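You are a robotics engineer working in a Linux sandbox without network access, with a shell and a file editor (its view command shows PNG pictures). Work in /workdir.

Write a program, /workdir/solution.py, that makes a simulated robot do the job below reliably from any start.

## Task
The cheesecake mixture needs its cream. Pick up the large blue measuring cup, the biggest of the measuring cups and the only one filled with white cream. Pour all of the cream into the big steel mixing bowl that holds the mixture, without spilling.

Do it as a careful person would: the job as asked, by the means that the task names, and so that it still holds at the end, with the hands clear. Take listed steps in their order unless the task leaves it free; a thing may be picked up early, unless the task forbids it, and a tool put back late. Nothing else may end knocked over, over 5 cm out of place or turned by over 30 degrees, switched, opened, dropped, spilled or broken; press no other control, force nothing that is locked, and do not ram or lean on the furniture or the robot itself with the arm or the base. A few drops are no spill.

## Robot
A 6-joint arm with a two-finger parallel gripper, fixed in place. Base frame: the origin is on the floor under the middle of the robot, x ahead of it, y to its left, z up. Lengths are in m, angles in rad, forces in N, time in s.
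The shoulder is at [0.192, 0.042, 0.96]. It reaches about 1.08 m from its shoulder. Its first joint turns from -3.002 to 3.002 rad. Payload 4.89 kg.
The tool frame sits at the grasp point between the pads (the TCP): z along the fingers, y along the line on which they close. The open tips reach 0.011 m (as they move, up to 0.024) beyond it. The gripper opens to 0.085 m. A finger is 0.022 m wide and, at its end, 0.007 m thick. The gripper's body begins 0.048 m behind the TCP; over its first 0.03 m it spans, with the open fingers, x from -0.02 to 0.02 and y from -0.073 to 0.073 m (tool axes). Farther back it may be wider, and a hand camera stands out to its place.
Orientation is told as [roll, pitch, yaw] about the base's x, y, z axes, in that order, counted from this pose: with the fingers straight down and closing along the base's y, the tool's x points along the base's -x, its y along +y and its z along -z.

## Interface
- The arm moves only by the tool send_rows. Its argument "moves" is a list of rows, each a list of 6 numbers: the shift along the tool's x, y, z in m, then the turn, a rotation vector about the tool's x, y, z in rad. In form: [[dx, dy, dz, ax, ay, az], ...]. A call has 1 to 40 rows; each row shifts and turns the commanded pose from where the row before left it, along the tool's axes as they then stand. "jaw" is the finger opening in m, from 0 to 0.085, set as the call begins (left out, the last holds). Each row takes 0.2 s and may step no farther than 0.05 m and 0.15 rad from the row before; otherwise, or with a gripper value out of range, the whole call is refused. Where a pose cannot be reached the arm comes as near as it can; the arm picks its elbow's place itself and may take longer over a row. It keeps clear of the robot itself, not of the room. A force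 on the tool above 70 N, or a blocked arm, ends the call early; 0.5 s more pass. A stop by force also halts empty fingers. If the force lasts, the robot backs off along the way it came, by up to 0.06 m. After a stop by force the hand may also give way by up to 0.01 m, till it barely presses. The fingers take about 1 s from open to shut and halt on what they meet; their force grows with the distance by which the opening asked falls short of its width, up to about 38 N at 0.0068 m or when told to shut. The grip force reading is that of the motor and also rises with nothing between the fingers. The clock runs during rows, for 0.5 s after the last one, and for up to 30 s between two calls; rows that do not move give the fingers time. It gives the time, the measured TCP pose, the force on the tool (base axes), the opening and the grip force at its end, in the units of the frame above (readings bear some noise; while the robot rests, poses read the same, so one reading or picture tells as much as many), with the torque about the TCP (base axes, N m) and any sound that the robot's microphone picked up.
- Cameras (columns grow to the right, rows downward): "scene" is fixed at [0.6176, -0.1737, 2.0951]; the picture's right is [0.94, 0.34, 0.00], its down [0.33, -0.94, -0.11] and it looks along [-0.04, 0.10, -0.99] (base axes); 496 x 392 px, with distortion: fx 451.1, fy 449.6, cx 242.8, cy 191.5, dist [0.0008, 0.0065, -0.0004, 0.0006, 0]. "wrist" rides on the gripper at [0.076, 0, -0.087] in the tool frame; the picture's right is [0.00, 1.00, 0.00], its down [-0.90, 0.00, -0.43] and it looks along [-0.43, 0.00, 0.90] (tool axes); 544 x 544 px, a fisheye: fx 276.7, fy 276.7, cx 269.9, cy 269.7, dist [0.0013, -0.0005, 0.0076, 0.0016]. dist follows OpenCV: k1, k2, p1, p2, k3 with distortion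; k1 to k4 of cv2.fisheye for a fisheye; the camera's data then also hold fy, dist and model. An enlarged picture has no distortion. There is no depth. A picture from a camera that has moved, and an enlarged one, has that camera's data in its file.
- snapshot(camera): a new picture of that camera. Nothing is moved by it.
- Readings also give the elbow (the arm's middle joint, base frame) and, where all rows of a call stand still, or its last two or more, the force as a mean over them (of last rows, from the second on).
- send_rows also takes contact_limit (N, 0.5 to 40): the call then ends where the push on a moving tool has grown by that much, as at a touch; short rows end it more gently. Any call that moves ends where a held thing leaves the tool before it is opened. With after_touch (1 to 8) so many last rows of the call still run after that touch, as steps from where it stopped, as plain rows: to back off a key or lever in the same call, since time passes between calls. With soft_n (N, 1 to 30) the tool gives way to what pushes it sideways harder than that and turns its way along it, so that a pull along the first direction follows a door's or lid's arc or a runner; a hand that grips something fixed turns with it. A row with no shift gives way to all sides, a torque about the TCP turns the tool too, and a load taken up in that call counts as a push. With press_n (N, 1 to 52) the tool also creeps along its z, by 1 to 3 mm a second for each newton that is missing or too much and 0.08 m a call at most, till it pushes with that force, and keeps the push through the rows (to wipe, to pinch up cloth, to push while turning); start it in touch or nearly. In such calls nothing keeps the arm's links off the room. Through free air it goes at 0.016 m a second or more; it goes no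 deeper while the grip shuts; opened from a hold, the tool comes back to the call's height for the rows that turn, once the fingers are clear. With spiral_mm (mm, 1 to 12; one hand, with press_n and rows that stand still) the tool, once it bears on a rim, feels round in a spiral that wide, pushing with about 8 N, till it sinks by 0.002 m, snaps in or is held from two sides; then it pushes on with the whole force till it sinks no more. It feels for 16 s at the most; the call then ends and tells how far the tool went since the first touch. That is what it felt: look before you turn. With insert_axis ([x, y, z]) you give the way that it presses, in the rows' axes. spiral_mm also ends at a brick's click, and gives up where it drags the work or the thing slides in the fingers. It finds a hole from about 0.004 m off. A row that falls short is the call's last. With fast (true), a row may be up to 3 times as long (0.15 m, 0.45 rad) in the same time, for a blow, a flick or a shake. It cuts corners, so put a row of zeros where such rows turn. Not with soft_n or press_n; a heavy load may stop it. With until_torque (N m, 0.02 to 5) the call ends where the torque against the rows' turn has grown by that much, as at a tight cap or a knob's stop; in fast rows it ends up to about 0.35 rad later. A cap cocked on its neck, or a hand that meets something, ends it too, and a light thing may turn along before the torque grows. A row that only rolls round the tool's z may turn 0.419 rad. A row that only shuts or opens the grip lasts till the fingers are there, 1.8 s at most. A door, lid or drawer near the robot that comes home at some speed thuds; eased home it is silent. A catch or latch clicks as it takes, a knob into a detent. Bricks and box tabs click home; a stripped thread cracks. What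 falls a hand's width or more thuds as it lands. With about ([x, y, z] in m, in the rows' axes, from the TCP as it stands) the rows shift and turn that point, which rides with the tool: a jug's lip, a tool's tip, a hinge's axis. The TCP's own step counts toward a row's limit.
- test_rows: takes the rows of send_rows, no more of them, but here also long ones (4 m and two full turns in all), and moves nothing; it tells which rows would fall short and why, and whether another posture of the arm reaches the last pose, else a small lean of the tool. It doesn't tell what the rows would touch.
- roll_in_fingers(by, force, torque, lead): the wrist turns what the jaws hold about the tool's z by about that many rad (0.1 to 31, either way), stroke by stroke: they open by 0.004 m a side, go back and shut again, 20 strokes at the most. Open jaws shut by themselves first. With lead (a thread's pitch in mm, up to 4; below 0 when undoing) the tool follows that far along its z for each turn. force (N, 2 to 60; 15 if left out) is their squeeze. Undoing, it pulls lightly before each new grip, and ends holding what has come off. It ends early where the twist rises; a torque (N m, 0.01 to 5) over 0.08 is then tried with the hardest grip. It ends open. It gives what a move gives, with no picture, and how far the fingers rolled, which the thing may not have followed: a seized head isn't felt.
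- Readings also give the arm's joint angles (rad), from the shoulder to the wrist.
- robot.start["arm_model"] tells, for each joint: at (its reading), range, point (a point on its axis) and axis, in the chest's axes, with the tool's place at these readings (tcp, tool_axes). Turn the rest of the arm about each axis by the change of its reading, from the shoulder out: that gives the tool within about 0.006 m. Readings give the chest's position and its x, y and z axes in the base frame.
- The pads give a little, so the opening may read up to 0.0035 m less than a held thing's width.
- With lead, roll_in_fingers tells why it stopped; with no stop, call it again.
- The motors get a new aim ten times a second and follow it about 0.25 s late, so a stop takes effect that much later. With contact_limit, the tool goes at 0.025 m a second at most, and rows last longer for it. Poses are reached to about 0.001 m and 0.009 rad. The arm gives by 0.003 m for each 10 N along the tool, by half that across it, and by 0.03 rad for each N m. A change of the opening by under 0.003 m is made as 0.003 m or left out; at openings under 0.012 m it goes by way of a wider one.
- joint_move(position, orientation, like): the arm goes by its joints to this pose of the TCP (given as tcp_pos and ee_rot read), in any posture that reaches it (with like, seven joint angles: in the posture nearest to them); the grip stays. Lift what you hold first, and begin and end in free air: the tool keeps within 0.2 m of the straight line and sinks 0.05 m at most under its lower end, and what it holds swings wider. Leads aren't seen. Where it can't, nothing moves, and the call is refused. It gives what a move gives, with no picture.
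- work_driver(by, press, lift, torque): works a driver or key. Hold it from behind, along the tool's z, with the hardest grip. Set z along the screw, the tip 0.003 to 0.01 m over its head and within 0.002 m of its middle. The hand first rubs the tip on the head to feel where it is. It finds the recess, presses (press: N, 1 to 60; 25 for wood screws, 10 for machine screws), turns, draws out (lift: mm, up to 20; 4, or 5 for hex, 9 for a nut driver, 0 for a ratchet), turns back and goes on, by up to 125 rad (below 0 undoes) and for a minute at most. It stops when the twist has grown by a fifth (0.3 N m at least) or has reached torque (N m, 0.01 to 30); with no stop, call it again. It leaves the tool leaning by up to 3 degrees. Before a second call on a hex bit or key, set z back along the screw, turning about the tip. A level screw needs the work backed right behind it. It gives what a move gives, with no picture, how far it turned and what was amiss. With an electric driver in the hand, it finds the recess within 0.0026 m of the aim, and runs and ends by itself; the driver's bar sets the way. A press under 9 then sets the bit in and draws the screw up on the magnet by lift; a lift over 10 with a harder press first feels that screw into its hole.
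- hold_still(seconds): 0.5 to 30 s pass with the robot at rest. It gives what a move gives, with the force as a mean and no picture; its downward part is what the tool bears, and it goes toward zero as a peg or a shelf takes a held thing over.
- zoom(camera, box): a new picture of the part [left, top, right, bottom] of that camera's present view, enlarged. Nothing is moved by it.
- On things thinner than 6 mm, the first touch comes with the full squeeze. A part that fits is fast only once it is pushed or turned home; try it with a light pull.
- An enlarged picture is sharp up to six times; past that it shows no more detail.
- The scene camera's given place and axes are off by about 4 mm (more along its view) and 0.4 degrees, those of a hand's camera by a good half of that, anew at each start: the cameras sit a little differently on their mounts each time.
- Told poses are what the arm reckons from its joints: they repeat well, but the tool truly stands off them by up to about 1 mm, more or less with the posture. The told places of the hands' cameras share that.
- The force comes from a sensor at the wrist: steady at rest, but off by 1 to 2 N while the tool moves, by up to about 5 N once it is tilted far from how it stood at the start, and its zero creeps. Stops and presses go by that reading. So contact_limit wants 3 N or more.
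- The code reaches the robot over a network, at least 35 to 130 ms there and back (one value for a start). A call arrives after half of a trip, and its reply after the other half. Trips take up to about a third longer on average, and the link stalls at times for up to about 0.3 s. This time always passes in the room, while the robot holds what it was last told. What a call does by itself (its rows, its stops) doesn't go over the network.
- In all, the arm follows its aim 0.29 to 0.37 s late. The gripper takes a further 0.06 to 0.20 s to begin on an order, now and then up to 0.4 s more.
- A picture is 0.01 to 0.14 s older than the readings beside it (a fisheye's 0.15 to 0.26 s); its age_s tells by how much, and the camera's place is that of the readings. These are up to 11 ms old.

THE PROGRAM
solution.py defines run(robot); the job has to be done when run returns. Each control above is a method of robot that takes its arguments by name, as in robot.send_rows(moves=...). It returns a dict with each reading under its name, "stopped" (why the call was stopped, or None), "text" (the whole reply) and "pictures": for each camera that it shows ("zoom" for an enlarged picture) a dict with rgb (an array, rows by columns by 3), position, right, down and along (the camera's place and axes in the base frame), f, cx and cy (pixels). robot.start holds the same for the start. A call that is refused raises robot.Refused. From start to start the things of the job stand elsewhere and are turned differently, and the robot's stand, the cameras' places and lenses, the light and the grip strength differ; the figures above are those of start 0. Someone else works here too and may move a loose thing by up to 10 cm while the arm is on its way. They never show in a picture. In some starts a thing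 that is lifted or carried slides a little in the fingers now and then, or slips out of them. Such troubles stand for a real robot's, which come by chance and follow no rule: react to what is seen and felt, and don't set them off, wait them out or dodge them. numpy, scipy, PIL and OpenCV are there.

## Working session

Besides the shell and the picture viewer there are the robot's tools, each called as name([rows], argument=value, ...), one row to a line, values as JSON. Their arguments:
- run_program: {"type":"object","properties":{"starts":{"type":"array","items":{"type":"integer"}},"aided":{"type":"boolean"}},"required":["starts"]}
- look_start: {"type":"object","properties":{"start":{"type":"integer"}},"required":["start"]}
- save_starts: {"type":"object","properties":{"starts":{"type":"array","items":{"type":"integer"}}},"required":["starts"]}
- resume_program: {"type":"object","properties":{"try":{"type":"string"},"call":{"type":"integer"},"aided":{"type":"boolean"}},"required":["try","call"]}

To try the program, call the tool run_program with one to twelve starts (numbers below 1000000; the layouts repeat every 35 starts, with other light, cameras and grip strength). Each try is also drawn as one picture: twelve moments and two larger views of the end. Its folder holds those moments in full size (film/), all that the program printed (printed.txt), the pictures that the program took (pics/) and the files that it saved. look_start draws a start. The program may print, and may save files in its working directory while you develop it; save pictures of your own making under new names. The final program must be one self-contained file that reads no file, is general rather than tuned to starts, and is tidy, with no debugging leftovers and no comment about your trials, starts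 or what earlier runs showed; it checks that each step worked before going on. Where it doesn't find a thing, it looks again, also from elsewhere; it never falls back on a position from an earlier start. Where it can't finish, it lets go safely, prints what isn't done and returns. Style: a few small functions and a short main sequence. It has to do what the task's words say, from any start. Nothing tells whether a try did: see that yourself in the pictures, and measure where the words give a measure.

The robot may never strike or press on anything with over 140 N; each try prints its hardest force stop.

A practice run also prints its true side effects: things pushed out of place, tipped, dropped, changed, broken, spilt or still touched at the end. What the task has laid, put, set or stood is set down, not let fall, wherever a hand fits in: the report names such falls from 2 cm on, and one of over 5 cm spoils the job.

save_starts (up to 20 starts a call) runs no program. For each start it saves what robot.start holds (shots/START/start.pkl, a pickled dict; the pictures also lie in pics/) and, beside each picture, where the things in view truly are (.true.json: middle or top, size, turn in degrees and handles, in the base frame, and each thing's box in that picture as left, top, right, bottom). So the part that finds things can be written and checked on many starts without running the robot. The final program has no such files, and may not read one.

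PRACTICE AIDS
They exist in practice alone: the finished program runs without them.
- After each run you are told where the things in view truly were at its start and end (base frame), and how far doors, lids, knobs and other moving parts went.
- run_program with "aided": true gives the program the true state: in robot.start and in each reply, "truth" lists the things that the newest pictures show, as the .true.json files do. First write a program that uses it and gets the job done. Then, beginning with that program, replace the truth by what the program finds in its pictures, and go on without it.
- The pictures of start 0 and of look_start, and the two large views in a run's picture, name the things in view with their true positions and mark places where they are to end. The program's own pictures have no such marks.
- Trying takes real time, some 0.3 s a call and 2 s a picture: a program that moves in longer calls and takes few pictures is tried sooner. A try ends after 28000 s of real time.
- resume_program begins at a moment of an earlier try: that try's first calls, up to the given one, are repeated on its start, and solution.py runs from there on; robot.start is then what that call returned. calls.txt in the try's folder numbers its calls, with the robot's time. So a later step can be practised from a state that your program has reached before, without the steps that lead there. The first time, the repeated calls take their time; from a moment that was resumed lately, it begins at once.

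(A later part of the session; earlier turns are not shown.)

```bash
cd /workdir && ls dev runs | head -80 && cat dev/p1_head.py && cat dev/p2_vision.py
```

```text
dev:
base.py
build.sh
cam.py
clean.py
data.py
dry.py
exp1.py
exp2.py
exp2_lib.py
exp3.py
exp4.py
hook.py
m1.py
m2.py
mont.py
old
p1_head.py
p2_vision.py
p3_arm.py
p4_plan.py
p5_main.py
rel.py
rod
show.py
showfit.py
t1.py
t2.py
t3.py
widths.py

runs:
003_start2
004_start2
005_start2
006_start2
007_start2
008_start1
009_start0
009_start22
009_start25
009_start3
009_start5
009_start8
010_start3
010_start8
011_start22
011_start3
011_start5
011_start8
012_start2
012_start22
012_start3
013_start10
013_start13
013_start22
013_start24
013_start25
013_start3
013_start31
013_start4
014_start10
014_start13
014_start22
014_start24
014_start25
014_start3
014_start31
014_start4
015_start22
015_start31
"""Pour the cream from the blue measuring cup into the steel mixing bowl.

The cup is wider than the jaws, so a level hand takes it by the handle: one finger under
it to bear the weight, the other on top.  A cup whose handle faces away is first turned
by its rim.  Poses are 4x4 matrices in the base frame.  The cup's frame sits in the middle
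of its rim, with x along the handle and z up; a grip is the tool's pose in that frame.
"""
import itertools
from types import SimpleNamespace

import cv2
import numpy as np
from numpy.linalg import inv, norm
from scipy import ndimage
from scipy.spatial.transform import Rotation

X, Y, Z = np.eye(3)
DOWN = np.diag([-1.0, 1.0, -1.0, 1.0])

WORKTOP = 0.90
CUP_RADIUS, CUP_HEIGHT, CUP_FLARE, ROD_RADIUS = 0.045, 0.053, np.radians(4.5), 0.0035
CUP_PROFILE = [(0.045, 0.0), (0.0412, -0.046), (0.037, -0.053)]  # radius, z
HANDLE_HALF = [(0.042, 0.0222), (0.118, 0.0148), (0.126, 0.0115), (0.1295, 0.005)]  # x, y
BOWL_RADIUS, BOWL_HEIGHT, CARTON_HEIGHT = 0.1425, 0.142, 0.135
MIXER_BALLS = [  # distance from the bowl's middle, height over its rim, radius
    (0.08, -0.03, 0.07), (0.11, -0.025, 0.07), (0.15, -0.015, 0.07),
    (0.2, 0.008, 0.07), (0.245, 0.008, 0.07), (0.29, 0.008, 0.07)]
HAND_BALLS = np.array([  # x, y, z in the tool's frame, radius
    (0, 0, 0, 0.022), (0, 0.03, -0.04, 0.023), (0, -0.03, -0.04, 0.023),
    (0, 0.045, -0.075, 0.024), (0, -0.045, -0.075, 0.024), (0, 0, -0.11, 0.043),
    (0, 0, -0.16, 0.046), (0, 0, -0.21, 0.046), (0, 0, -0.27, 0.06),
    (-0.05, 0, -0.12, 0.025), (0.082, 0, -0.1, 0.032)])

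FINGERTIP, JAW_OPEN, RUN_UP = 0.024, 0.036, 0.075
CARRY_HEIGHT = WORKTOP + 0.26
ENTRY_PITCH, LIFT_TILT = np.radians(22), np.radians(12)
TILTS = np.radians(np.linspace(0, 120, 11))


class Unfinished(Exception):
    """The job cannot be done."""


class Setback(Exception):
    """A step went wrong and may be tried again."""


# ---------------------------------------------------------------- geometry

def shift(vector):
    vector = np.asarray(vector, float)
    pose = np.tile(np.eye(4), vector.shape[:-1] + (1, 1))
    pose[..., :3, 3] = vector
    return pose


def turn(axis, angle=1.0):
    vector = np.multiply.outer(angle, axis)
    pose = shift(0 * vector)
    matrices = Rotation.from_rotvec(vector.reshape(-1, 3)).as_matrix()
    pose[..., :3, :3] = matrices.reshape(vector.shape + (3,))
    return pose


def turn_about(point, axis, angle=1.0):
    return shift(point) @ turn(axis, angle) @ shift(-point)


def apply(pose, points):
    return np.atleast_2d(points) @ np.swapaxes(pose[..., :3, :3], -1, -2) + pose[..., None, :3, 3]


def step_between(a, b):
    """Shift and rotation vector that lead from pose a to pose b, in the axes of a."""
    step = inv(a) @ b
    return np.r_[step[:3, 3], Rotation.from_matrix(step[:3, :3]).as_rotvec()]


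def bearing(vector):
    return np.arctan2(vector[..., 1], vector[..., 0])


def wrap(angle):
    return (angle + np.pi) % (2 * np.pi) - np.pi


def circle(radius, z=0.0, count=72):
    angle = np.linspace(0, 2 * np.pi, count, endpoint=False)
    return np.c_[radius * np.cos(angle), radius * np.sin(angle), np.full(count, z)]


def resample(line, count):
    along = np.r_[0, np.cumsum(norm(np.diff(line, axis=0), axis=1))]
    at = np.linspace(0, along[-1], count)
    return np.stack([np.interp(at, along, column) for column in line.T], -1)


def handle_line(count=40):
    """Evenly spaced points on the centre line of the handle's loop."""
    half = np.array([(x, y, -0.0015) for x, y in HANDLE_HALF])
    return resample(np.vstack([half, half[::-1] * [1, -1, 1]]), count)


def eased(count):
    """Fractions up to 1 that start and end at rest."""
    return 0.5 - 0.5 * np.cos(np.linspace(0, np.pi, int(count) + 1)[1:])


def path(start, end, pace=0.02):
    """Poses straight from start to end, a mean step of less than pace apart."""
    step = step_between(start, end)
    part = eased(min(38, 5 + max(norm(step[:3]), 0.28 * norm(step[3:])) / pace))
    return start @ shift(np.outer(part, step[:3])) @ turn(step[3:], part)


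def is_near(a, b, distance, angle):
    step = step_between(a, b)
    return norm(step[:3]) < distance and norm(step[3:]) < angle


# ---------------------------------------------------------------- seeing

def project(picture, points):
    offset = points - picture["position"]
    x, y, z = (offset @ picture[axis] for axis in ("right", "down", "along"))
    k = picture.get("dist", np.zeros(5))
    if picture.get("model") == "fisheye":
        r = np.hypot(x, y) + 1e-12
        angle = np.arctan2(r, z)
        scale = angle * np.polyval([*k[::-1], 1], angle ** 2) / r
        u, v = x * scale, y * scale
    else:
        x, y = x / np.maximum(z, 1e-3), y / np.maximum(z, 1e-3)
        r2 = np.minimum(x * x + y * y, 2.0)
        scale = np.polyval([k[4], k[1], k[0], 1], r2)
        u = x * scale + 2 * k[2] * x * y + k[3] * (r2 + 2 * x * x)
        v = y * scale + 2 * k[3] * x * y + k[2] * (r2 + 2 * y * y)
    fy = picture.get("fy", picture["f"])
    return np.stack([picture["f"] * u + picture["cx"], fy * v + picture["cy"]], -1)


def colour_cast(rgb):
    """The camera's gain on red, green and blue, judged by what is nearly grey."""
    level = rgb.mean(2)
    grey = (level > 30) & (level < 220) & (np.ptp(rgb, axis=2) < 0.35 * level)
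    return np.median(rgb[grey] / level[grey, None], axis=0)


def balanced(picture, cast):
    rgb = picture["rgb"]
    rgb = np.where(rgb.min(2, keepdims=True) > 245, rgb, rgb / cast)
    return {**picture, "rgb": rgb.astype(np.float32)}


def colours(picture, points):
    """Red, green and blue that a picture shows at a 2-D array of points in the room."""
    pixels = np.clip(project(picture, points), -10, 5000).astype(np.float32)
    return cv2.split(cv2.remap(picture["rgb"], pixels, None, cv2.INTER_LINEAR))


def plan_grid(centre, half, z, step):
    """Points of a level square, by y and x."""
    ticks = np.arange(-half, half, step)
    x, y = np.meshgrid(centre[0] + ticks, centre[1] + ticks)
    return np.stack([x, y, np.full_like(x, z)], -1)


def ramp(values, low, high):
    return np.clip((values - low) / (high - low), 0, 1)


def ring_mean(image, inner, outer, step):
    ticks = np.arange(-int(outer / step), int(outer / step) + 1) * step
    radius = np.hypot(*np.meshgrid(ticks, ticks))
    ring = ((radius >= inner) & (radius <= outer)).astype(np.float32)
    return cv2.filter2D(image.astype(np.float32), -1, ring / ring.sum(), borderType=0)


def find_bowl(picture, near, half, step=0.003):
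    """Middle of the bowl's rim: a circle of its size around the yellowish mixture."""
    grid = plan_grid(near, half, WORKTOP + BOWL_HEIGHT, step)
    r, g, b = colours(picture, grid)
    gy, gx = np.gradient(ndimage.gaussian_filter(g, 1.0))
    rim = np.zeros(g.shape)
    for cos, sin, _ in circle(1.0, count=72):
        edge = ramp(-gx * cos - gy * sin - 2 * abs(gx * sin - gy * cos), 1, 12)
        rim += ndimage.shift(edge, -BOWL_RADIUS / step * np.array([sin, cos]), order=0) / 72
    mixture = (g > 70) & (g > 1.07 * b) & (r < 1.14 * g)
    score = rim * ramp(ring_mean(mixture, 0, 0.125, step), 0.05, 0.2)
    return grid.reshape(-1, 3)[score.argmax()] if score.max() > 0.3 else None


def find_cup(picture, near, half, step=0.0025):
    """Rough pose of the standing cup: a light disc from which a blue loop sticks out."""
    grid = plan_grid(near, half, WORKTOP + CUP_HEIGHT, step)
    light = ramp(colours(picture, grid)[2], 70, 130)
    disc = ring_mean(light, 0, 0.044, step) - ring_mean(light, 0.05, 0.068, step)
    peaks = (disc == ndimage.maximum_filter(disc, 21)) & (disc > 0.45)
    line = handle_line(30)
    across = np.cross(np.gradient(line, axis=0), Z)
    across *= 0.009 / norm(across, axis=1, keepdims=True)
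    best, found = 0.5, None
    for centre in grid[peaks]:
        places = shift(plan_grid(centre, 0.0175, centre[2], step).reshape(-1, 1, 3))
        poses = (places @ turn(Z, np.radians(np.arange(0, 360, 3)))).reshape(-1, 4, 4)
        (r, _, b), (_, _, left), (_, _, right) = (
            colours(picture, apply(poses, line + side * across))
            for side in (0, 1, -1))
        ridge = ramp(b - np.maximum(left, right), 10, 70).mean(1)
        inside, outside = (
            colours(picture, apply(poses, circle(radius, count=16)))[2]
            for radius in (0.042, 0.048))
        score = ridge * (0.8 + 0.2 * ramp(inside - outside, 0, 120).mean(1))
        i = score.argmax()
        if score[i] > best and np.median((b - r)[i]) > 5:
            best, found = score[i], poses[i]
    return found


def outline(picture, cup):
    """Points on the cup's silhouette in a picture, and their outward normals."""
    body = apply(cup, np.vstack([circle(*ring) for ring in CUP_PROFILE]))
    pixels = project(picture, body).astype(np.float32)
    corners = cv2.convexHull(pixels, returnPoints=False).ravel()
    hull = resample(body[np.r_[corners, corners[0]]], 90)
    rods = apply(cup, handle_line())
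    out, across = (np.cross(np.gradient(line, axis=0), line - picture["position"])
                   for line in (hull, rods))
    out *= np.sign(np.sum(out * (hull - hull.mean(0)))) / norm(out, axis=1, keepdims=True)
    across /= norm(across, axis=1, keepdims=True)
    clear = np.array([cv2.pointPolygonTest(pixels[corners], pixel.tolist(), True) < -4
                      for pixel in project(picture, rods)])
    rods, across = rods[clear], across[clear]
    return (np.vstack([hull, rods + ROD_RADIUS * across, rods - ROD_RADIUS * across]),
            np.vstack([out, across, -across]))


def edge_offsets(picture, points, normals, reach):
    """How far out along each normal the cup's colour ends, and how plain that edge is."""
    ticks = np.arange(-reach - 0.002, reach + 0.002, 0.0002)
    r, _, b = colours(picture, points[:, None] + normals[:, None] * ticks[:, None])
    cuplike = np.clip(b + 1.5 * (b - r), 60, 240)
    fall = -ndimage.gaussian_filter1d(cuplike, 3, axis=1, order=1) * (abs(ticks) < reach)
    best = (fall * (1 - 0.4 * abs(ticks) / reach)).argmax(1)
    return ticks[best], ramp(fall[np.arange(len(best)), best], 2, 6)


def fit_cup(picture, cup, standing=True):
    """Refine a pose against the picture's edges; also gives the share of edges that agree."""
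    stiffness = np.diag([0.02, 0.02, 0.02, *[1e6 if standing else 1e-4] * 2, 1e-4, 2.0])
    for reach in np.geomspace(0.012, 0.002, 14):
        points, normals = outline(picture, cup)
        offsets, plain = edge_offsets(picture, points, normals, reach)
        slopes = np.c_[normals, np.cross(points - cup[:3, 3], normals), np.ones(len(points))]
        change = np.zeros(7)
        for _ in range(4):
            misfit = offsets - slopes @ change
            weighted = slopes.T * plain / (1 + (3 * misfit / reach) ** 2) ** 2
            change = np.linalg.solve(weighted @ slopes + stiffness, weighted @ offsets)
        cup = shift(cup[:3, 3] + change[:3]) @ turn(change[3:6]) @ shift(-cup[:3, 3]) @ cup
    return cup, np.mean(plain * (abs(misfit) < 0.0008))


def holds_cream(picture, cup):
    """Whether the part of the cup's floor that shows through its mouth is white."""
    floor = np.vstack([circle(radius, 0.003 - CUP_HEIGHT) for radius in (0.01, 0.02, 0.03, 0.036)])
    rays = apply(inv(cup), picture["position"]) - floor
    at_rim = floor - rays * floor[:, 2:] / rays[:, 2:]
    shown = norm(at_rim, axis=1) < CUP_RADIUS - 0.004
    r, _, b = colours(picture, apply(cup, floor)[None])
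    return np.sum(shown & (r > 0.94 * b)) > 0.4 * shown.sum()


def clutter_at(picture, place, cup):
    """The share of a cup's footprint at a place that shows something other than dark worktop."""
    spot = plan_grid(place, CUP_RADIUS + 0.005, WORKTOP, 0.002)
    eye = picture["position"]
    at_rim = spot + (eye - spot) * CUP_HEIGHT / (eye[2] - WORKTOP)
    hidden = np.min([norm((points - cup[:3, 3])[..., :2], axis=2) for points in (spot, at_rim)], 0)
    bright = colours(picture, spot)[1] > 120
    return np.mean(bright & (hidden > CUP_RADIUS + 0.004))


def blobs(mask, grid, least, most):
    """The points of each patch of a plan view whose area is within the bounds."""
    labels, _ = ndimage.label(mask)
    area = np.bincount(labels.ravel()) * (grid[0, 1, 0] - grid[0, 0, 0]) ** 2
    return [grid[labels == i] for i in range(1, len(area)) if least < area[i] < most]


def find_cartons(picture, near):
    """Balls (x, y, z, radius) that enclose what stands near under a yellow cap."""
    grid = plan_grid(near, 0.4, WORKTOP + CARTON_HEIGHT, 0.0025)
    r, g, b = colours(picture, grid)
    yellow = (g > 110) & (g > 0.76 * r) & (g - b > 50)
    by_blue = ndimage.maximum_filter((b > 70) & (b > 1.35 * g), 9)
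    labels, _ = ndimage.label(yellow)
    caps = blobs(np.isin(labels, labels[yellow & by_blue]), grid, 0.5e-4, 16e-4)
    return [[*(cap.mean(0) - drop * Z), 0.045] for cap in caps for drop in (0.035, 0.07, 0.105)]


def find_mixer(picture, bowl):
    """Balls that enclose the white hand mixer by the bowl and its beaters over the rim."""
    ways = shift(bowl) @ turn(Z, np.radians(np.arange(360)))

    def whiteness(near, far, left, right):
        x, y = np.meshgrid(np.linspace(near, far, 9), np.linspace(left, right, 9))
        patch = apply(ways, np.c_[x.ravel(), y.ravel(), np.zeros(x.size)])
        r, _, b = colours(picture, patch)
        return np.mean(ramp(b, 90, 200) * (b > 0.9 * r), axis=1)

    flanks = np.maximum(whiteness(0.19, 0.27, 0.06, 0.08), whiteness(0.19, 0.27, -0.08, -0.06))
    score = (whiteness(0.19, 0.27, -0.035, 0.035) - flanks) * whiteness(0.05, 0.09, -0.03, 0.03)
    way = ways[score.argmax(), :3, 0]
    return [[*(bowl + far * way + height * Z), radius]
            for far, height, radius in MIXER_BALLS if score.max() > 0.1]
```

```bash
cd /workdir && cat dev/p3_arm.py && cat dev/p4_plan.py && cat dev/p5_main.py
```

```text
# ---------------------------------------------------------------- the arm

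class Posture:
    """The arm's kinematics with the wrist bent to one side (1) or to the other (-1)."""

    def __init__(self, start, sign):
        model = start["arm_model"]
        point, axis = np.array(model["point"]), np.array(model["axis"])
        self.sign, self.base = sign, point[0] + start["chest position"]
        self.upper = norm(np.cross(point[3] - point[1], axis[1]))
        self.fore = norm(np.cross(point[4] - point[3], axis[1]))
        self.side = (point[5] - point[0]) @ axis[1]
        self.wrist = abs((point[6] - point[5]) @ axis[5])
        self.hand = (model["tcp"] - point[5]) @ axis[6]
        self.limits = np.delete(model["range"], 2, axis=0).T

    def joints_for(self, tool):
        """Joint angles for tool poses; the elbow comes out straight where they are too far."""
        centre = tool[..., :3, 3] - self.hand * tool[..., :3, 2] - self.base
        out = np.sqrt(np.maximum(np.sum(centre[..., :2] ** 2, -1) - self.side ** 2, 0))
        pan = bearing(centre) - np.arctan2(self.side, out)
        fingers = (turn(Z, -pan) @ tool)[..., :3, 2]
        pitch = np.arctan2(-self.sign * fingers[..., 0], -self.sign * fingers[..., 2])
        sweep = self.sign * np.arccos(np.clip(fingers[..., 1], -1, 1))
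        out, up = out - self.wrist * np.cos(pitch), centre[..., 2] + self.wrist * np.sin(pitch)
        bend = (out ** 2 + up ** 2 - self.upper ** 2 - self.fore ** 2) / (2 * self.upper * self.fore)
        elbow = np.arccos(np.clip(bend, -1, 1))
        lift = np.arctan2(out, up) - np.angle(self.upper + self.fore * np.exp(1j * elbow))
        flange = turn(Z, pan) @ turn(Y, pitch) @ turn(X, np.pi / 2 - sweep) @ DOWN
        roll = bearing((inv(flange) @ tool)[..., :3, 0])
        return np.stack([pan, lift, elbow, lift + elbow - pitch, sweep, roll], -1)

    def frames_at(self, joints):
        """Frames of the elbow, of the forearm's end and of the tool."""
        pan, lift, elbow, nod, sweep, roll = np.moveaxis(joints, -1, 0)
        middle = shift(self.base) @ turn(Z, pan) @ turn(Y, lift) @ shift(self.upper * Z)
        end = middle @ turn(Y, elbow) @ shift(self.fore * Z) @ turn(Y, -nod)
        flange = end @ shift([self.wrist, self.side, 0]) @ turn(X, np.pi / 2 - sweep)
        return middle, end, flange @ DOWN @ turn(Z, roll) @ shift(self.hand * Z)

    def shape_at(self, tool):
        """Centres and radii of balls that enclose the hand, the forearm and the wrist."""
        middle, end, _ = self.frames_at(self.joints_for(tool))
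        forearm = np.linspace(middle[..., :3, 3], end[..., :3, 3], 7, axis=-2)
        parts = [apply(tool, HAND_BALLS[:, :3]), forearm, apply(end, self.side * Y)]
        return np.concatenate(parts, -2), np.r_[HAND_BALLS[:, 3], 0.07, [0.045] * 5, 0.055, 0.06]

    def slack(self, tool):
        """Room (rad) that poses leave to joint stops, singular postures and the arm itself."""
        joints = self.joints_for(tool)
        stops = np.minimum(joints - self.limits[0], self.limits[1] - joints).min(-1)
        singular = np.minimum(joints[..., 2] - 0.2, 1.2 - abs(abs(joints[..., 4]) - np.pi / 2))
        centres, radii = self.shape_at(tool)
        n = len(HAND_BALLS)
        gaps = norm(centres[..., :n, None, :] - centres[..., None, n:-1, :], axis=-1)
        own = (gaps - radii[:n, None] - radii[n:-1]).min((-1, -2))
        return np.minimum(np.minimum(stops, singular), 15 * (own - 0.005))


class Arm:
    """Takes pictures and moves along lists of poses; each move tells whether it arrived."""

    def __init__(self, robot):
        self.robot, self.state = robot, robot.start
        self.hanging, self.level = Posture(robot.start, 1), Posture(robot.start, -1)
        self.base, self.home = self.level.base, self.tool
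        self.casts = {camera: colour_cast(picture["rgb"])
                      for camera, picture in robot.start["pictures"].items()}

    @property
    def tool(self):
        rotation = Rotation.from_euler("xyz", self.state["ee_rot"]).as_rotvec()
        return shift(self.state["tcp_pos"]) @ turn(rotation) @ DOWN

    @property
    def holding(self):
        return 0.0015 < self.state["grip_width"] < 0.012

    def look(self, camera):
        picture = self.robot.snapshot(camera=camera)["pictures"][camera]
        return balanced(picture, self.casts[camera])

    def follow(self, poses, rest=1, **options):
        rows = [step_between(a, b).tolist() for a, b in zip([self.tool, *poses], poses)]
        rows += [[0.0] * 6] * rest
        for first in range(0, len(rows), 40):
            self.state = self.robot.send_rows(moves=rows[first:first + 40], **options)
            if self.state["stopped"]:
                return False
        return not len(poses) or is_near(self.tool, poses[-1], 0.006, 0.05)

    def line_to(self, goal, pace=0.025, **options):
        return self.follow(path(self.tool, goal, pace), **options)

    def swing_to(self, goal, posture, **options):
        """Go by evenly turning joints, which keeps them off their stops."""
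        if self.state["joint angles"][5] * posture.sign < 0 and not self.turn_wrist_over(posture):
            return False
        start, end = posture.joints_for(np.array([self.tool, goal]))
        for count in itertools.count(6, 2):
            poses = posture.frames_at(start + np.outer(eased(count), end - start))[2]
            if all(is_near(a, b, 0.045, 0.14) for a, b in zip(poses, poses[1:])):
                return self.follow(poses, **options)

    def turn_wrist_over(self, posture):
        """Change to the other posture, high up and near the robot."""
        before, after = (np.array([-0.7, 0, 1.45, 0.85, sweep * posture.sign, 0]) for sweep in (-0.5, 0.5))
        other = self.hanging if posture is self.level else self.level
        if self.swing_to(other.frames_at(before)[2], other):
            goal = posture.frames_at(after)[2] @ DOWN
            self.state = self.robot.joint_move(
                position=goal[:3, 3].tolist(), like=np.insert(after, 2, 0).tolist(),
                orientation=Rotation.from_matrix(goal[:3, :3]).as_euler("xyz").tolist())
        return self.state["joint angles"][5] * posture.sign > 0


# ---------------------------------------------------------------- planning

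def headroom(room, shape, margin):
    """How far a set of balls may sink before it meets the worktop or nears an obstacle."""
    centres, radii = shape
    rim = np.c_[circle(BOWL_RADIUS - 0.005, -0.01, 48) + room.bowl, np.full(48, 0.012)]
    balls = np.array([*rim, *room.mixer, *room.cartons, *room.touched])
    apart = sum((centres[..., None, i] - balls[:, i]) ** 2 for i in (0, 1))
    reach = (radii[:, None] + balls[:, 3] + margin) ** 2 - apart
    floor = np.where(reach > 0, balls[:, 2] + np.sqrt(abs(reach)), 0).max(-1)
    return (centres[..., 2] - np.maximum(floor, WORKTOP + radii)).min(-1)


def cup_shape(cups):
    points = np.vstack([circle(*ring, count=16) for ring in CUP_PROFILE[::2]] + [handle_line(12)])
    return apply(cups, points), np.full(len(points), ROD_RADIUS)


def effort(room, posture, tools):
    """What it costs to pass through tool poses (first axis); infinite where that is unsafe."""
    slack, shape = posture.slack(tools).min(0), posture.shape_at(tools)
    cost = np.where(slack < 0.06, np.inf, 3 * np.maximum(0, 0.45 - slack))
    for margin, penalty in ((0.04, 0.3), (0.025, 1), (0.012, np.inf)):
        cost = cost + np.where(headroom(room, shape, margin).min(0) < 0, penalty, 0)
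    return cost


def raised(arm, pose):
    """A pose at carrying height, drawn in where the arm would be stretched."""
    out = (pose[:3, 3] - arm.base) * [1, 1, 0]
    return shift((CARRY_HEIGHT - pose[2, 3]) * Z - out * max(0, 0.6 - 0.51 / norm(out))) @ pose


def handle_grip(angle):
    """A level hand at an angle to the handle, the pads on its far rod, the camera by the cup."""
    side, x = np.sign(angle), 0.075 + 0.012 * np.cos(angle) ** 2
    far_rod = [x, -side * np.interp(x, *np.transpose(HANDLE_HALF)), -0.0015]
    return (shift(far_rod) @ turn(Z, angle) @ turn(Y, -np.pi / 2) @ turn(Z, side * np.pi / 2)
            @ shift(-0.016 * Z))


def rim_grip(around, lean, side):
    """A hanging hand with the cup's wall between its fingertips, above the cream."""
    wall = turn(Z, around) @ shift([CUP_RADIUS - 0.001, 0, -0.005]) @ turn(Y, CUP_FLARE)
    beyond = (0.012 - 0.011 * abs(np.sin(lean))) / np.cos(lean)
    return wall @ turn(X, lean) @ turn(Z, side) @ DOWN @ shift((beyond - FINGERTIP) * Z)


def way_in(grip):
    """Tool poses, in the standing cup's frame: clear of it, around it, and where the jaws shut.

    A level hand would meet the worktop, so it comes in sloping and tips the cup a little.
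    """
    entry = shut = grip
    if grip[2, 2] > -0.3:
        entry = turn_about(grip[:3, 3], np.cross(Z, grip[:3, 2]), ENTRY_PITCH) @ grip
        away = turn(Z, bearing(-apply(grip, -0.075 * Z)[0]))[:3, 0]
        foot = CUP_PROFILE[-1][0] * away - CUP_HEIGHT * Z
        shut = turn_about(foot, np.cross(Z, away), LIFT_TILT) @ grip
    return np.array([entry @ shift(-RUN_UP * Z), entry, shut])


def pick_costs(arm, room, cup):
    """The grips on the handle of a standing cup, and what each costs."""
    angles = np.radians([*range(-85, -34, 10), *range(35, 86, 10)])
    grips = np.array([handle_grip(angle) for angle in angles])
    ways = cup @ np.stack([way_in(grip) for grip in grips], 1)
    tools = np.array([*ways, raised(arm, cup) @ grips])
    return grips, effort(room, arm.level, tools) + 2 * (abs(angles) - 1.2) ** 2


def pour_path(arm, room, pour, tilts=TILTS):
    """Cup poses that tip it about its lip, from carrying height down to as low as is free."""
    from_beaters = room.bowl - room.mixer[0][:3] if room.mixer else np.zeros(3)
    aim = room.bowl + 0.4 * from_beaters * [1, 1, 0]
    spout = shift(aim) @ turn(Z, pour.heading) @ shift(-0.012 * X)
    from_lip = shift(-CUP_RADIUS * X) @ turn(Z, -pour.lip)
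    cups = spout @ turn(Y, TILTS) @ from_lip
    rise = -np.minimum(headroom(room, cup_shape(cups), 0.027),
                       headroom(room, arm.level.shape_at(cups @ pour.grip), 0.027))
    rise = ndimage.uniform_filter1d(ndimage.maximum_filter1d(np.maximum(rise, 0), 3), 3)
    rise += max(0, CARRY_HEIGHT - aim[2] - rise[0]) * ramp(TILTS, 0.7, 0)
    return shift(np.outer(np.interp(tilts, TILTS, rise), Z)) @ spout @ turn(Y, tilts) @ from_lip


def best_pour(arm, room, start, grip):
    """The easiest, lowest way to carry the cup from start and tip it by a roll of the hand."""
    best = SimpleNamespace(cost=np.inf)
    for aside, heading in np.radians(list(itertools.product((0, -20, 20), range(0, 360, 15)))):
        pour = SimpleNamespace(grip=grip, lip=bearing(grip[:3, 0]) + aside, heading=heading)
        cups = pour_path(arm, room, pour)
        fall = apply(cups[3:] @ turn(Z, pour.lip), CUP_RADIUS * X)[..., 2].mean() - room.bowl[2]
        pour.cost = 20 * fall + 0.3 * norm(step_between(start, cups[0])[3:]) + 0.4 * abs(aside)
        if pour.cost < best.cost:
            cups = np.concatenate([path(start, cups[0])[::2], cups])
            pour.cost += effort(room, arm.level, cups @ grip)
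            if pour.cost < best.cost and headroom(room, cup_shape(cups), 0.015).min() > 0:
                best = pour
    return best


def best_grip(arm, room):
    """The grip on the handle that best serves the picking up and the pour, if there is one."""
    grips, costs = pick_costs(arm, room, room.cup)
    choices = [(costs[i] + best_pour(arm, room, raised(arm, room.cup), grips[i]).cost, i)
               for i in costs.argsort()[:4] if costs[i] < 2.5]
    cost, i = min(choices, default=(np.inf, 0))
    return grips[i] if np.isfinite(cost) else None


def handy_places(arm, room, picture):
    """Poses near the cup's, on bare worktop, at which its handle can be taken; with their costs."""
    middle = room.cup[:3, 3]
    inward = turn(Z, bearing(arm.base - middle) + np.array([0, -0.5, 0.5]))[:, :3, 0]
    for draw in [0 * X, *(0.05 * inward), *(0.1 * inward), *(0.16 * inward)]:
        clutter = clutter_at(picture, middle + draw, room.cup)
        for angle in np.radians(range(-120, 121, 20)):
            place = shift(draw) @ room.cup @ turn(Z, angle)
            cost = pick_costs(arm, room, place)[1].min()
            if cost < 1.2:
                yield 1.5 * cost + 0.3 * abs(angle) + 6 * norm(draw) + 30 * clutter, place


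def best_turn(arm, room, picture):
    """A handier pose for the cup, and the grip on its rim that takes it there."""
    choices = np.radians(list(itertools.product(range(75, 286, 15), range(-54, 55, 9), (-90, 90))))
    grips = np.array([rim_grip(*choice) for choice in choices])
    least, best = np.inf, None
    for cost, place in sorted(handy_places(arm, room, picture), key=lambda pair: pair[0]):
        cups = shift(0.005 * Z) @ path(room.cup, place, 0.2)
        if cost > least or headroom(room, cup_shape(cups[1:]), 0.005).min() < 0:
            continue
        tools = np.array([raised(arm, room.cup), room.cup, *cups, raised(arm, place)])[:, None] @ grips
        costs = cost + effort(room, arm.hanging, tools) + 1.5 * choices[:, 1] ** 2
        costs[np.ptp(arm.hanging.joints_for(tools)[..., 5], axis=0) > np.pi] = np.inf
        if costs.min() < least:
            least, best = costs.min(), (place, grips[costs.argmin()])
    if best is None:
        raise Unfinished("there is no safe way to take the cup")
    return best


# ---------------------------------------------------------------- the steps

def look_at(arm, place, distance=0.16):
    """A wrist picture of a place, from as steeply above it as the arm reaches."""
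    for tilt in np.radians(np.arange(0, 60, 5)):
        tool = (shift(place) @ turn(Z, bearing(place - arm.base)) @ turn(Y, -tilt) @ DOWN
                @ shift([-0.034, 0, -distance]))
        if arm.slack(tool) > 0.25:
            break
    if not arm.swing_to(tool, jaw=0.085):
        raise Unfinished("the arm was stopped on its way to look")
    return arm.look("wrist")


def search(arm, find, name):
    """Find a thing with the scene camera, else with the wrist camera along the worktop."""
    ahead = np.r_[arm.base[:2] + [0.7, 0], WORKTOP]
    for side in (None, 0.0, -0.3, 0.3):
        picture = arm.look("scene") if side is None else look_at(arm, ahead + side * Y, 0.3)
        found = find(picture, ahead, 0.8)
        if found is not None:
            return found, picture
    raise Unfinished(f"the {name} was not found")


def survey(arm):
    bowl, picture = search(arm, find_bowl, "mixing bowl")
    mixer = find_mixer(picture, bowl)
    cup, picture = search(arm, find_cup, "measuring cup")
    return SimpleNamespace(bowl=bowl, mixer=mixer, cup=cup, cartons=find_cartons(picture, cup[:3, 3]))


def inspect_cup(arm, room):
    """Measure the standing cup from close by; gives the picture that shows it."""
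    for _ in range(5):
        picture = look_at(arm, apply(room.cup, 0.02 * X)[0])
        rough = find_cup(picture, room.cup[:3, 3], 0.25)
        if rough is None:
            room.cup, _ = search(arm, find_cup, "measuring cup")
            continue
        cup, agreement = fit_cup(picture, rough)
        if agreement > 0.6 and is_near(cup, room.cup, 0.04, np.pi):
            room.cup, room.cartons = cup, find_cartons(picture, cup[:3, 3]) or room.cartons
            return picture
        room.cup = rough
    raise Unfinished("the measuring cup could not be made out from close by")


def holding(arm):
    return 0.0015 < arm.state["grip_width"] < 0.012


def seen_grip(arm, grip):
    """The tool's pose in the cup's frame as the wrist camera shows it now."""
    fit_cup(arm.look("wrist"), arm.tool @ inv(grip), standing=False)
    return grip


def take_hold(arm, room, grip):
    """Shut the fingers on the cup, provided that it still stands where it was seen."""
    tool = room.cup @ grip
    if not (arm.swing_to(raised(arm, room.cup) @ grip, jaw=JAW_OPEN) and arm.line_to(tool @ BACK)):
        raise Setback("the arm was stopped on its way to the cup")
    cup, agreement = fit_cup(arm.look("wrist"), room.cup)
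    if agreement < 0.15 or not is_near(cup, room.cup, 0.015, 0.3):
        raise Setback("the cup is no longer where it was seen")
    if not arm.line_to(tool, contact_limit=4):
        raise Setback("the fingers met something")
    arm.follow([], jaw=0.0)
    room.grip = grip
    if not holding(arm):
        raise Setback("the fingers missed the cup")


def move_cup(arm, room, cups, **options):
    arrived = arm.follow(cups @ room.grip, **options)
    if not (arrived and holding(arm)):
        raise Setback("the arm was stopped" if holding(arm) else "the cup left the fingers")


def carry_to(arm, room, cup):
    move_cup(arm, room, carry_path(arm.tool @ inv(room.grip), cup), rest=2)
    room.grip = seen_grip(arm, room.grip)


def let_go(arm):
    arm.follow([], jaw=JAW_OPEN)
    if arm.tool[2, 3] < CARRY_HEIGHT - 0.05:
        arm.line_to(arm.tool @ BACK)
        arm.line_to(raised(arm, arm.tool))


def set_down(arm, room):
    arm.line_to(shift(-0.01 * Z) @ room.cup @ room.grip, contact_limit=3)
    let_go(arm)


def move_aside(arm, room, place):
    """Shift the cup a short way over the worktop by its rim."""
    grips = rank_grips(arm, room, rim_grips(), [room.cup, place])
    if not grips:
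        raise Unfinished("the cup is out of reach")
    take_hold(arm, room, grips[0][1])
    for cup in (room.cup, place):
        move_cup(arm, room, carry_path(arm.tool @ inv(room.grip), shift(0.01 * Z) @ cup))
    room.cup = place
    set_down(arm, room)


def pour_cream(arm, room):
    for _ in range(3):
        pour = best_pour(arm, room, arm.tool @ inv(room.grip), room.grip)
        if np.isinf(pour.cost):
            raise Setback("there is no safe way to pour with this grip")
        carry_to(arm, room, pour_path(arm, room, pour)[0])
        bowl = find_bowl(arm.look("scene"), room.bowl, 0.35)
        if bowl is None or norm(bowl - room.bowl) < 0.012:
            break
        room.bowl = bowl
    pour.grip = room.grip
    cups = pour_path(arm, room, pour, eased(70) * TILTS[-1])
    arm.line_to(cups[0] @ room.grip)
    move_cup(arm, room, cups, rest=10)
    seen_grip(arm, room.grip)
    arm.follow([], rest=15)
    seen_grip(arm, room.grip)
    move_cup(arm, room, cups[::-2])
    room.grip = seen_grip(arm, room.grip)


def put_back(arm, room):
    carry_to(arm, room, raised(arm, room.cup))
    carry_to(arm, room, HOVER @ room.cup)
    set_down(arm, room)


def run(robot):
    arm = Arm(robot)
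    home = arm.tool
    room = survey(arm)
    poured, place = False, None
    for _ in range(6):
        try:
            picture = inspect_cup(arm, room)
            holds_cream(picture, room.cup)
            if poured:
                if place is not None:
                    move_aside(arm, room, place)
                break
            grip = best_grip(arm, room)
            if grip is None:
                place = room.cup
                move_aside(arm, room, shift((arm.base - room.cup[:3, 3]) * [0.14, 0.14, 0]) @ room.cup)
                continue
            take_hold(arm, room, grip)
            room.grip = seen_grip(arm, room.grip)
            carry_to(arm, room, HOVER @ room.cup)
            carry_to(arm, room, raised(arm, room.cup))
            pour_cream(arm, room)
            poured = True
            put_back(arm, room)
        except Setback as trouble:
            print(trouble)
            put_back(arm, room) if holding(arm) else let_go(arm)
        except Unfinished as trouble:
            print(trouble)
            break
    arm.swing_to(home)
```

```bash
cd /workdir && cat dev/build.sh dev/hook.py dev/dry.py dev/t2.py dev/data.py dev/exp4.py
```

```text
cd /workdir; cat dev/p1_head.py dev/p2_vision.py dev/p3_arm.py dev/p4_plan.py dev/p5_main.py > dev/clean.py
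cp dev/clean.py solution.py
[ "$1" = clean ] || cat dev/hook.py >> solution.py


import pickle
np.set_printoptions(precision=4, suppress=True, linewidth=200)
_LOG = open('log.txt', 'w'); _OUT = []
def log(*a): print(*a, file=_LOG, flush=True)
def _fmt(cup): return '%s %s' % (apply(cup, np.array([0.0445, 0, -0.0255]))[0], np.degrees(Rotation.from_matrix(cup[:3, :3]).as_euler('xyz')).round(1))
def _wrap(name, text):
    f = globals()[name]
    def g(*a, **k):
        r = f(*a, **k); log('   ', name, text(r, *a)); return r
    globals()[name] = g
def _fit(r, picture, guess, *a):
    _OUT[-1]['guess'] = guess; _OUT[-1]['fit'] = r
    return '%s share %.2f' % (_fmt(r[0]), r[1])
_wrap('fit_cup', _fit)
for _n in ('holds_cream', 'find_bowl'): _wrap(_n, lambda r, *a: r)
_wrap('find_cartons', lambda r, *a: np.array(r[::3]).round(3).tolist())
_wrap('find_cup', lambda r, *a: None if r is None else _fmt(r))
def _g(r):
    if r is None: return None
    f = inv(rod_frame(np.sign(r[1, 3]))) @ r @ DOWN
    return 'side %d sway,lean,yaw %s at %s' % (np.sign(r[1, 3]), np.degrees(Rotation.from_matrix(f[:3, :3]).as_euler('XYZ')).round(1), (f[:3, 3] * 1e3).round(1))
_wrap('best_grip', lambda r, *a: _g(r))
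_wrap('seen_grip', lambda r, *a: _g(r))
class _Spy:
    def __init__(s, robot): s.r = robot; s.start = s.last = robot.start; s.Refused = robot.Refused; s.n = 0
    def __getattr__(s, name):
        def call(**k):
            r = getattr(s.r, name)(**k); s.n += 1
            if 'tcp_pos' in r:
                s.last = r
                extra = {a: b for a, b in r.items() if a not in ('text', 'time', 'tcp_pos', 'ee_rot', 'ft_force', 'mean force', 'wrist_torque', 'grip_width', 'gripper_force', 'joint angles', 'elbow', "joints allow a turn about the tool's z of", 'chest position', 'chest axes', 'truth', 'pictures') and b}
                log(s.n, 'move', len(k.get('moves', [])), r['time'], r['tcp_pos'], r['ft_force'], r['grip_width'], r['gripper_force'], extra or '', r['wrist_torque'])
            elif name == 'snapshot':
                t = {t['name']: t for t in r.get('truth', [])}; c = t.get('measuring cup')
                log(s.n, k['camera'], c and (c['centre'], c['yaw'], c['tilt']))
                _OUT.append(dict(n=s.n, camera=k['camera'], picture=r['pictures'][k['camera']], truth=t, state={a: s.last[a] for a in ('tcp_pos', 'ee_rot', 'grip_width')}))
            return r
        return call
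_run = run
def run(robot):
    try: _run(_Spy(robot))
    finally: pickle.dump((robot.start, _OUT), open('out.pkl', 'wb'))
"""Dry run of /workdir/solution.py against a kinematic mock: python3 dev/dry.py start [start...]"""
import sys,os,time; sys.path.insert(0,'/workdir/dev')
from data import *
os.chdir('/tmp')
class Mock:
    class Refused(Exception): pass
    def __init__(m,G,s,cup,fault=None):
        m.G=G; m.start=s; m.cup=cup; m.held=None; m.w=0.085; m.t=0; m.full=True; m.n=0; m.fault=fault or {}; m.lifts=0
        m.arm=G['Arm'](m); m.tool=m.arm.tool; m.minslack=9; m.top=9; m.maxtilt=0
    def snapshot(m,camera): m.t+=0.3; return {'pictures':{camera:{**m.start['pictures'][camera],'cam':camera}},'truth':[dict(name='measuring cup',centre=(m.cup@[0.0445,0,-0.025,1])[:3].round(3).tolist(),yaw=round(np.degrees(m.G['bearing'](m.cup[:3,0]))),tilt=0)]}
    def joint_move(m,position,orientation,like):
        m.arm.posture=np.sign(like[5]); m.tool=m.arm.frames_at(np.delete(like,2))[2]
        return m.send_rows([[0.]*6])
    def send_rows(m,moves,jaw=None,contact_limit=None):
        G=m.G; stop=None; m.n+=1; assert 1<=len(moves)<=40
        if jaw is not None:
            if m.held is not None: m.cup=G['shift']([*m.cup[:2,3],0.953])@G['turn'](G['Z'],G['bearing'](m.cup[:3,0]))
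            m.held=None; m.w=jaw
            if jaw<0.004: m.held=np.linalg.inv(m.tool)@m.cup; m.w=0.0062
        for k,r in enumerate(moves):
            assert type(r) is list and np.linalg.norm(r[:3])<=0.05 and np.linalg.norm(r[3:])<=0.15,r
            m.tool=m.tool@G['shift'](r[:3])@G['turn'](np.array(r[3:])); m.t+=0.2
            m.minslack=min(m.minslack,m.arm.slack(m.tool)); c,rad=m.arm.shape_at(m.tool); m.low=min(getattr(m,'low',9),np.min(c[:,2]-rad)-0.9); m.top=min(m.top,np.min(np.linalg.norm(np.maximum([m.B[0]-0.06,m.B[1]-0.29,1.6]-c,0),axis=1)-rad))
            if m.held is not None:
                m.cup=m.tool@m.held
                if m.cup[2,2]<-0.2: m.full=False
                if contact_limit and m.cup[2,3]<0.953: m.cup[2,3]=0.953; stop='touch'; break
            f=m.fault.get(m.n)
            if f and k==len(moves)//2:
                stop=f
                if f=='drop' and m.held is not None: m.held=None; m.w=0; m.cup=G['shift']([*m.cup[:2,3],0.953])@G['turn'](G['Z'],G['bearing'](m.cup[:3,0]))
                if f=='refuse': raise m.Refused('refused')
                break
        m.t+=0.7
        from scipy.spatial.transform import Rotation as R
        return dict(time=m.t,tcp_pos=m.tool[:3,3].tolist(),ee_rot=R.from_matrix((m.tool@G['DOWN'])[:3,:3]).as_euler('xyz').tolist(),grip_width=m.w,gripper_force=0,ft_force=[0,0,0],wrist_torque=[0,0,0],stopped=stop,**{'joint angles':np.insert(m.arm.joints_for(m.tool),2,0).tolist()})
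def dry(i,fault=None,move=(0,0,0)):
    G={'__name__':'x'}; exec(compile(open('/workdir/solution.py').read(),'/workdir/solution.py','exec'),G)
    s,c,y,B=start(i); c=c+move; m=Mock(G,s,G['shift'](c)@G['turn'](G['Z'],y),fault); m.B=B; t=time.time()
    def stub(name,value):
        f=G.get(name)
        if f: G[name]=lambda *a,**k:(f(*a,**k),value(*a))[1]
    stub('fit_cup',lambda *a:(m.cup.copy(),0.9)); stub('holds_cream',lambda *a:m.full); stub('fit_held',lambda *a:(m.cup.copy(),0.9))
    G['find_cup']=lambda *a:m.cup.copy()
    G['run'](m)
    print(i,fault or '','calls',m.n,'t %.0f'%m.t,'full',m.full,'off %.3f'%np.linalg.norm(m.cup[:3,3]-c),'held',m.held is not None,'slack %.2f hood %.3f low %.3f cpu %.0f'%(m.minslack,m.top,m.low,time.time()-t))
if __name__=='__main__':
    for i in sys.argv[1:]: dry(int(i))
import sys,time; sys.path.insert(0,'dev')
from data import *
from clean import *
NS=SimpleNamespace
D=lambda a: round(float(np.degrees(a)))
for i in (map(int,sys.argv[1:]) if len(sys.argv)>1 else range(35)):
    s,c,y,B=start(i); t=time.time()
    arm=Arm(NS(start=s)); p=balanced(s['pictures']['scene'],arm.casts['scene'])
    room=NS(bowl=B,mixer=find_mixer(p,B),cartons=find_cartons(p,c),touched=[],cup=shift(c)@turn(Z,y))
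    print(i,'r%.2f %d'%(norm((c-arm.base)[:2]),D(wrap(y-bearing(c-arm.base)))),end=' ')
    g=best_grip(arm,room)
    if g is None:
        try: place,rg=best_turn(arm,room,p)
        except Unfinished: print('NONE'); continue
        st=step_between(room.cup,place); print('TURN %d d%.2f lean %d'%(D(st[5]),norm(st[:3]),D(np.arccos(-rg[2,2]))),end=' ')
        room.cup=place; g=best_grip(arm,room)
        if g is None: print('NONE2'); continue
    P=best_pour(arm,room,raised(arm,room.cup),g); cups=pour_path(arm,room,P); gs,cs=pick_costs(arm,room,room.cup)
    fall = apply(cups @ turn(Z, P.lip), CUP_RADIUS * X)[:,0, 2] - room.bowl[2]
    print('phi',D(bearing(-g[:3,2])),'c%.1f+%.1f'%(cs[abs(gs-g).sum((1,2)).argmin()],P.cost),'fall',(fall[3::3]*100).round().astype(int),'head',D(P.heading),'turn',D(wrap(P.heading-P.lip-bearing(room.cup[:3,0]))),'%.0fs'%(time.time()-t))
import pickle,json,glob,numpy as np
from PIL import Image
def start(i):
    s=pickle.load(open(f'/workdir/shots/{i}/start.pkl','rb')); t={}
    for f in glob.glob(f'/workdir/shots/{i}/pics/*.true.json'):
        for th in json.load(open(f))['things']: t[th['name']]=th
    cup=t['measuring cup']; y=np.radians(cup['yaw'])
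    c=np.array(cup['centre'])-0.0445*np.array([np.cos(y),np.sin(y),0]); c[2]=0.953
    return s,c,y,np.array([*t['steel mixing bowl']['centre'][:2],1.042])
def load(png):
    p={k:(np.array(v) if isinstance(v,list) else v) for k,v in json.load(open(png[:-4]+'.json')).items()}
    p['rgb']=np.array(Image.open(png).convert('RGB')); return p

def true_cup():
    t = _OUT[-1]['truth']['measuring cup']
    return shift([*t['centre'][:2], 0.953]) @ turn(Z, np.radians(t['yaw'])) @ shift(-0.0445 * X)

def flat(phi, x=0.075):
    side = np.sign(phi)
    at = apply(rod_frame(-side), x * X)[0]
    return shift(at) @ turn(Z, phi) @ turn(Y, -np.pi / 2) @ turn(Z, side * np.pi / 2) @ shift(-0.016 * Z)

def pitched(tool, angle):
    return shift(tool[:3, 3]) @ turn(np.cross(Z, tool[:3, 2]), angle) @ shift(-tool[:3, 3]) @ tool

def run(robot):
    arm = Arm(robot); home = arm.tool
    room = survey(arm); cup = room.cup = true_cup()
    pan = bearing(cup[:3, 3] - arm.base) - 0.5
    log(arm.change_posture(-1, pan), arm.state['joint angles'], arm.joints_for(arm.tool))
    best = max(np.radians([-80, -70, -60, -50, 50, 60, 70, 80]), key=lambda p: min(arm.slack(pitched(cup @ flat(p), 0.38)), arm.slack(raised(arm, cup) @ flat(p)), 0.35) + 0.1 * abs(p))
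    grip = flat(best, 0.075 if abs(best) > 1 else 0.082); log('phi', np.degrees(best), arm.slack(cup @ grip))
    foot = shift([-0.037, 0, -CUP_HEIGHT]); tip = foot @ turn(Y, -np.radians(10)) @ inv(foot)
    for k in range(3):
        log('### cycle', k)
        entry = pitched(cup @ grip, 0.38)
        if k == 0: arm.swing_to(shift(0.15 * Z) @ entry @ BACK, jaw=0.034)
        arm.line_to(entry @ BACK); arm.look('wrist')
        arm.line_to(entry, contact_limit=4); arm.look('wrist')
        arm.line_to(pitched(cup @ tip @ grip, 0.1), pace=0.006); arm.look('wrist')
        arm.follow([], jaw=0.0); arm.look('wrist')
        ok = arm.line_to(shift(0.05 * Z) @ cup @ grip); arm.look('wrist')
        up = raised(arm, cup)
        for goal in (up, shift([0, 0.12, 0]) @ up @ turn(Z, 0.3), up, shift(0.05 * Z) @ cup):
            ok = ok and arm.follow(carry_path(arm.tool @ inv(grip), goal) @ grip); arm.look('wrist')
        if not ok: break
        arm.line_to(pitched(cup @ tip @ grip, 0.1), contact_limit=4)
        arm.follow([], jaw=0.034)
        arm.line_to(entry, pace=0.006)
        arm.line_to(entry @ BACK)
        arm.look('scene'); cup = true_cup()
    arm.line_to(shift(0.15 * Z) @ arm.tool)
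    arm.change_posture(1, pan); arm.swing_to(home)
```

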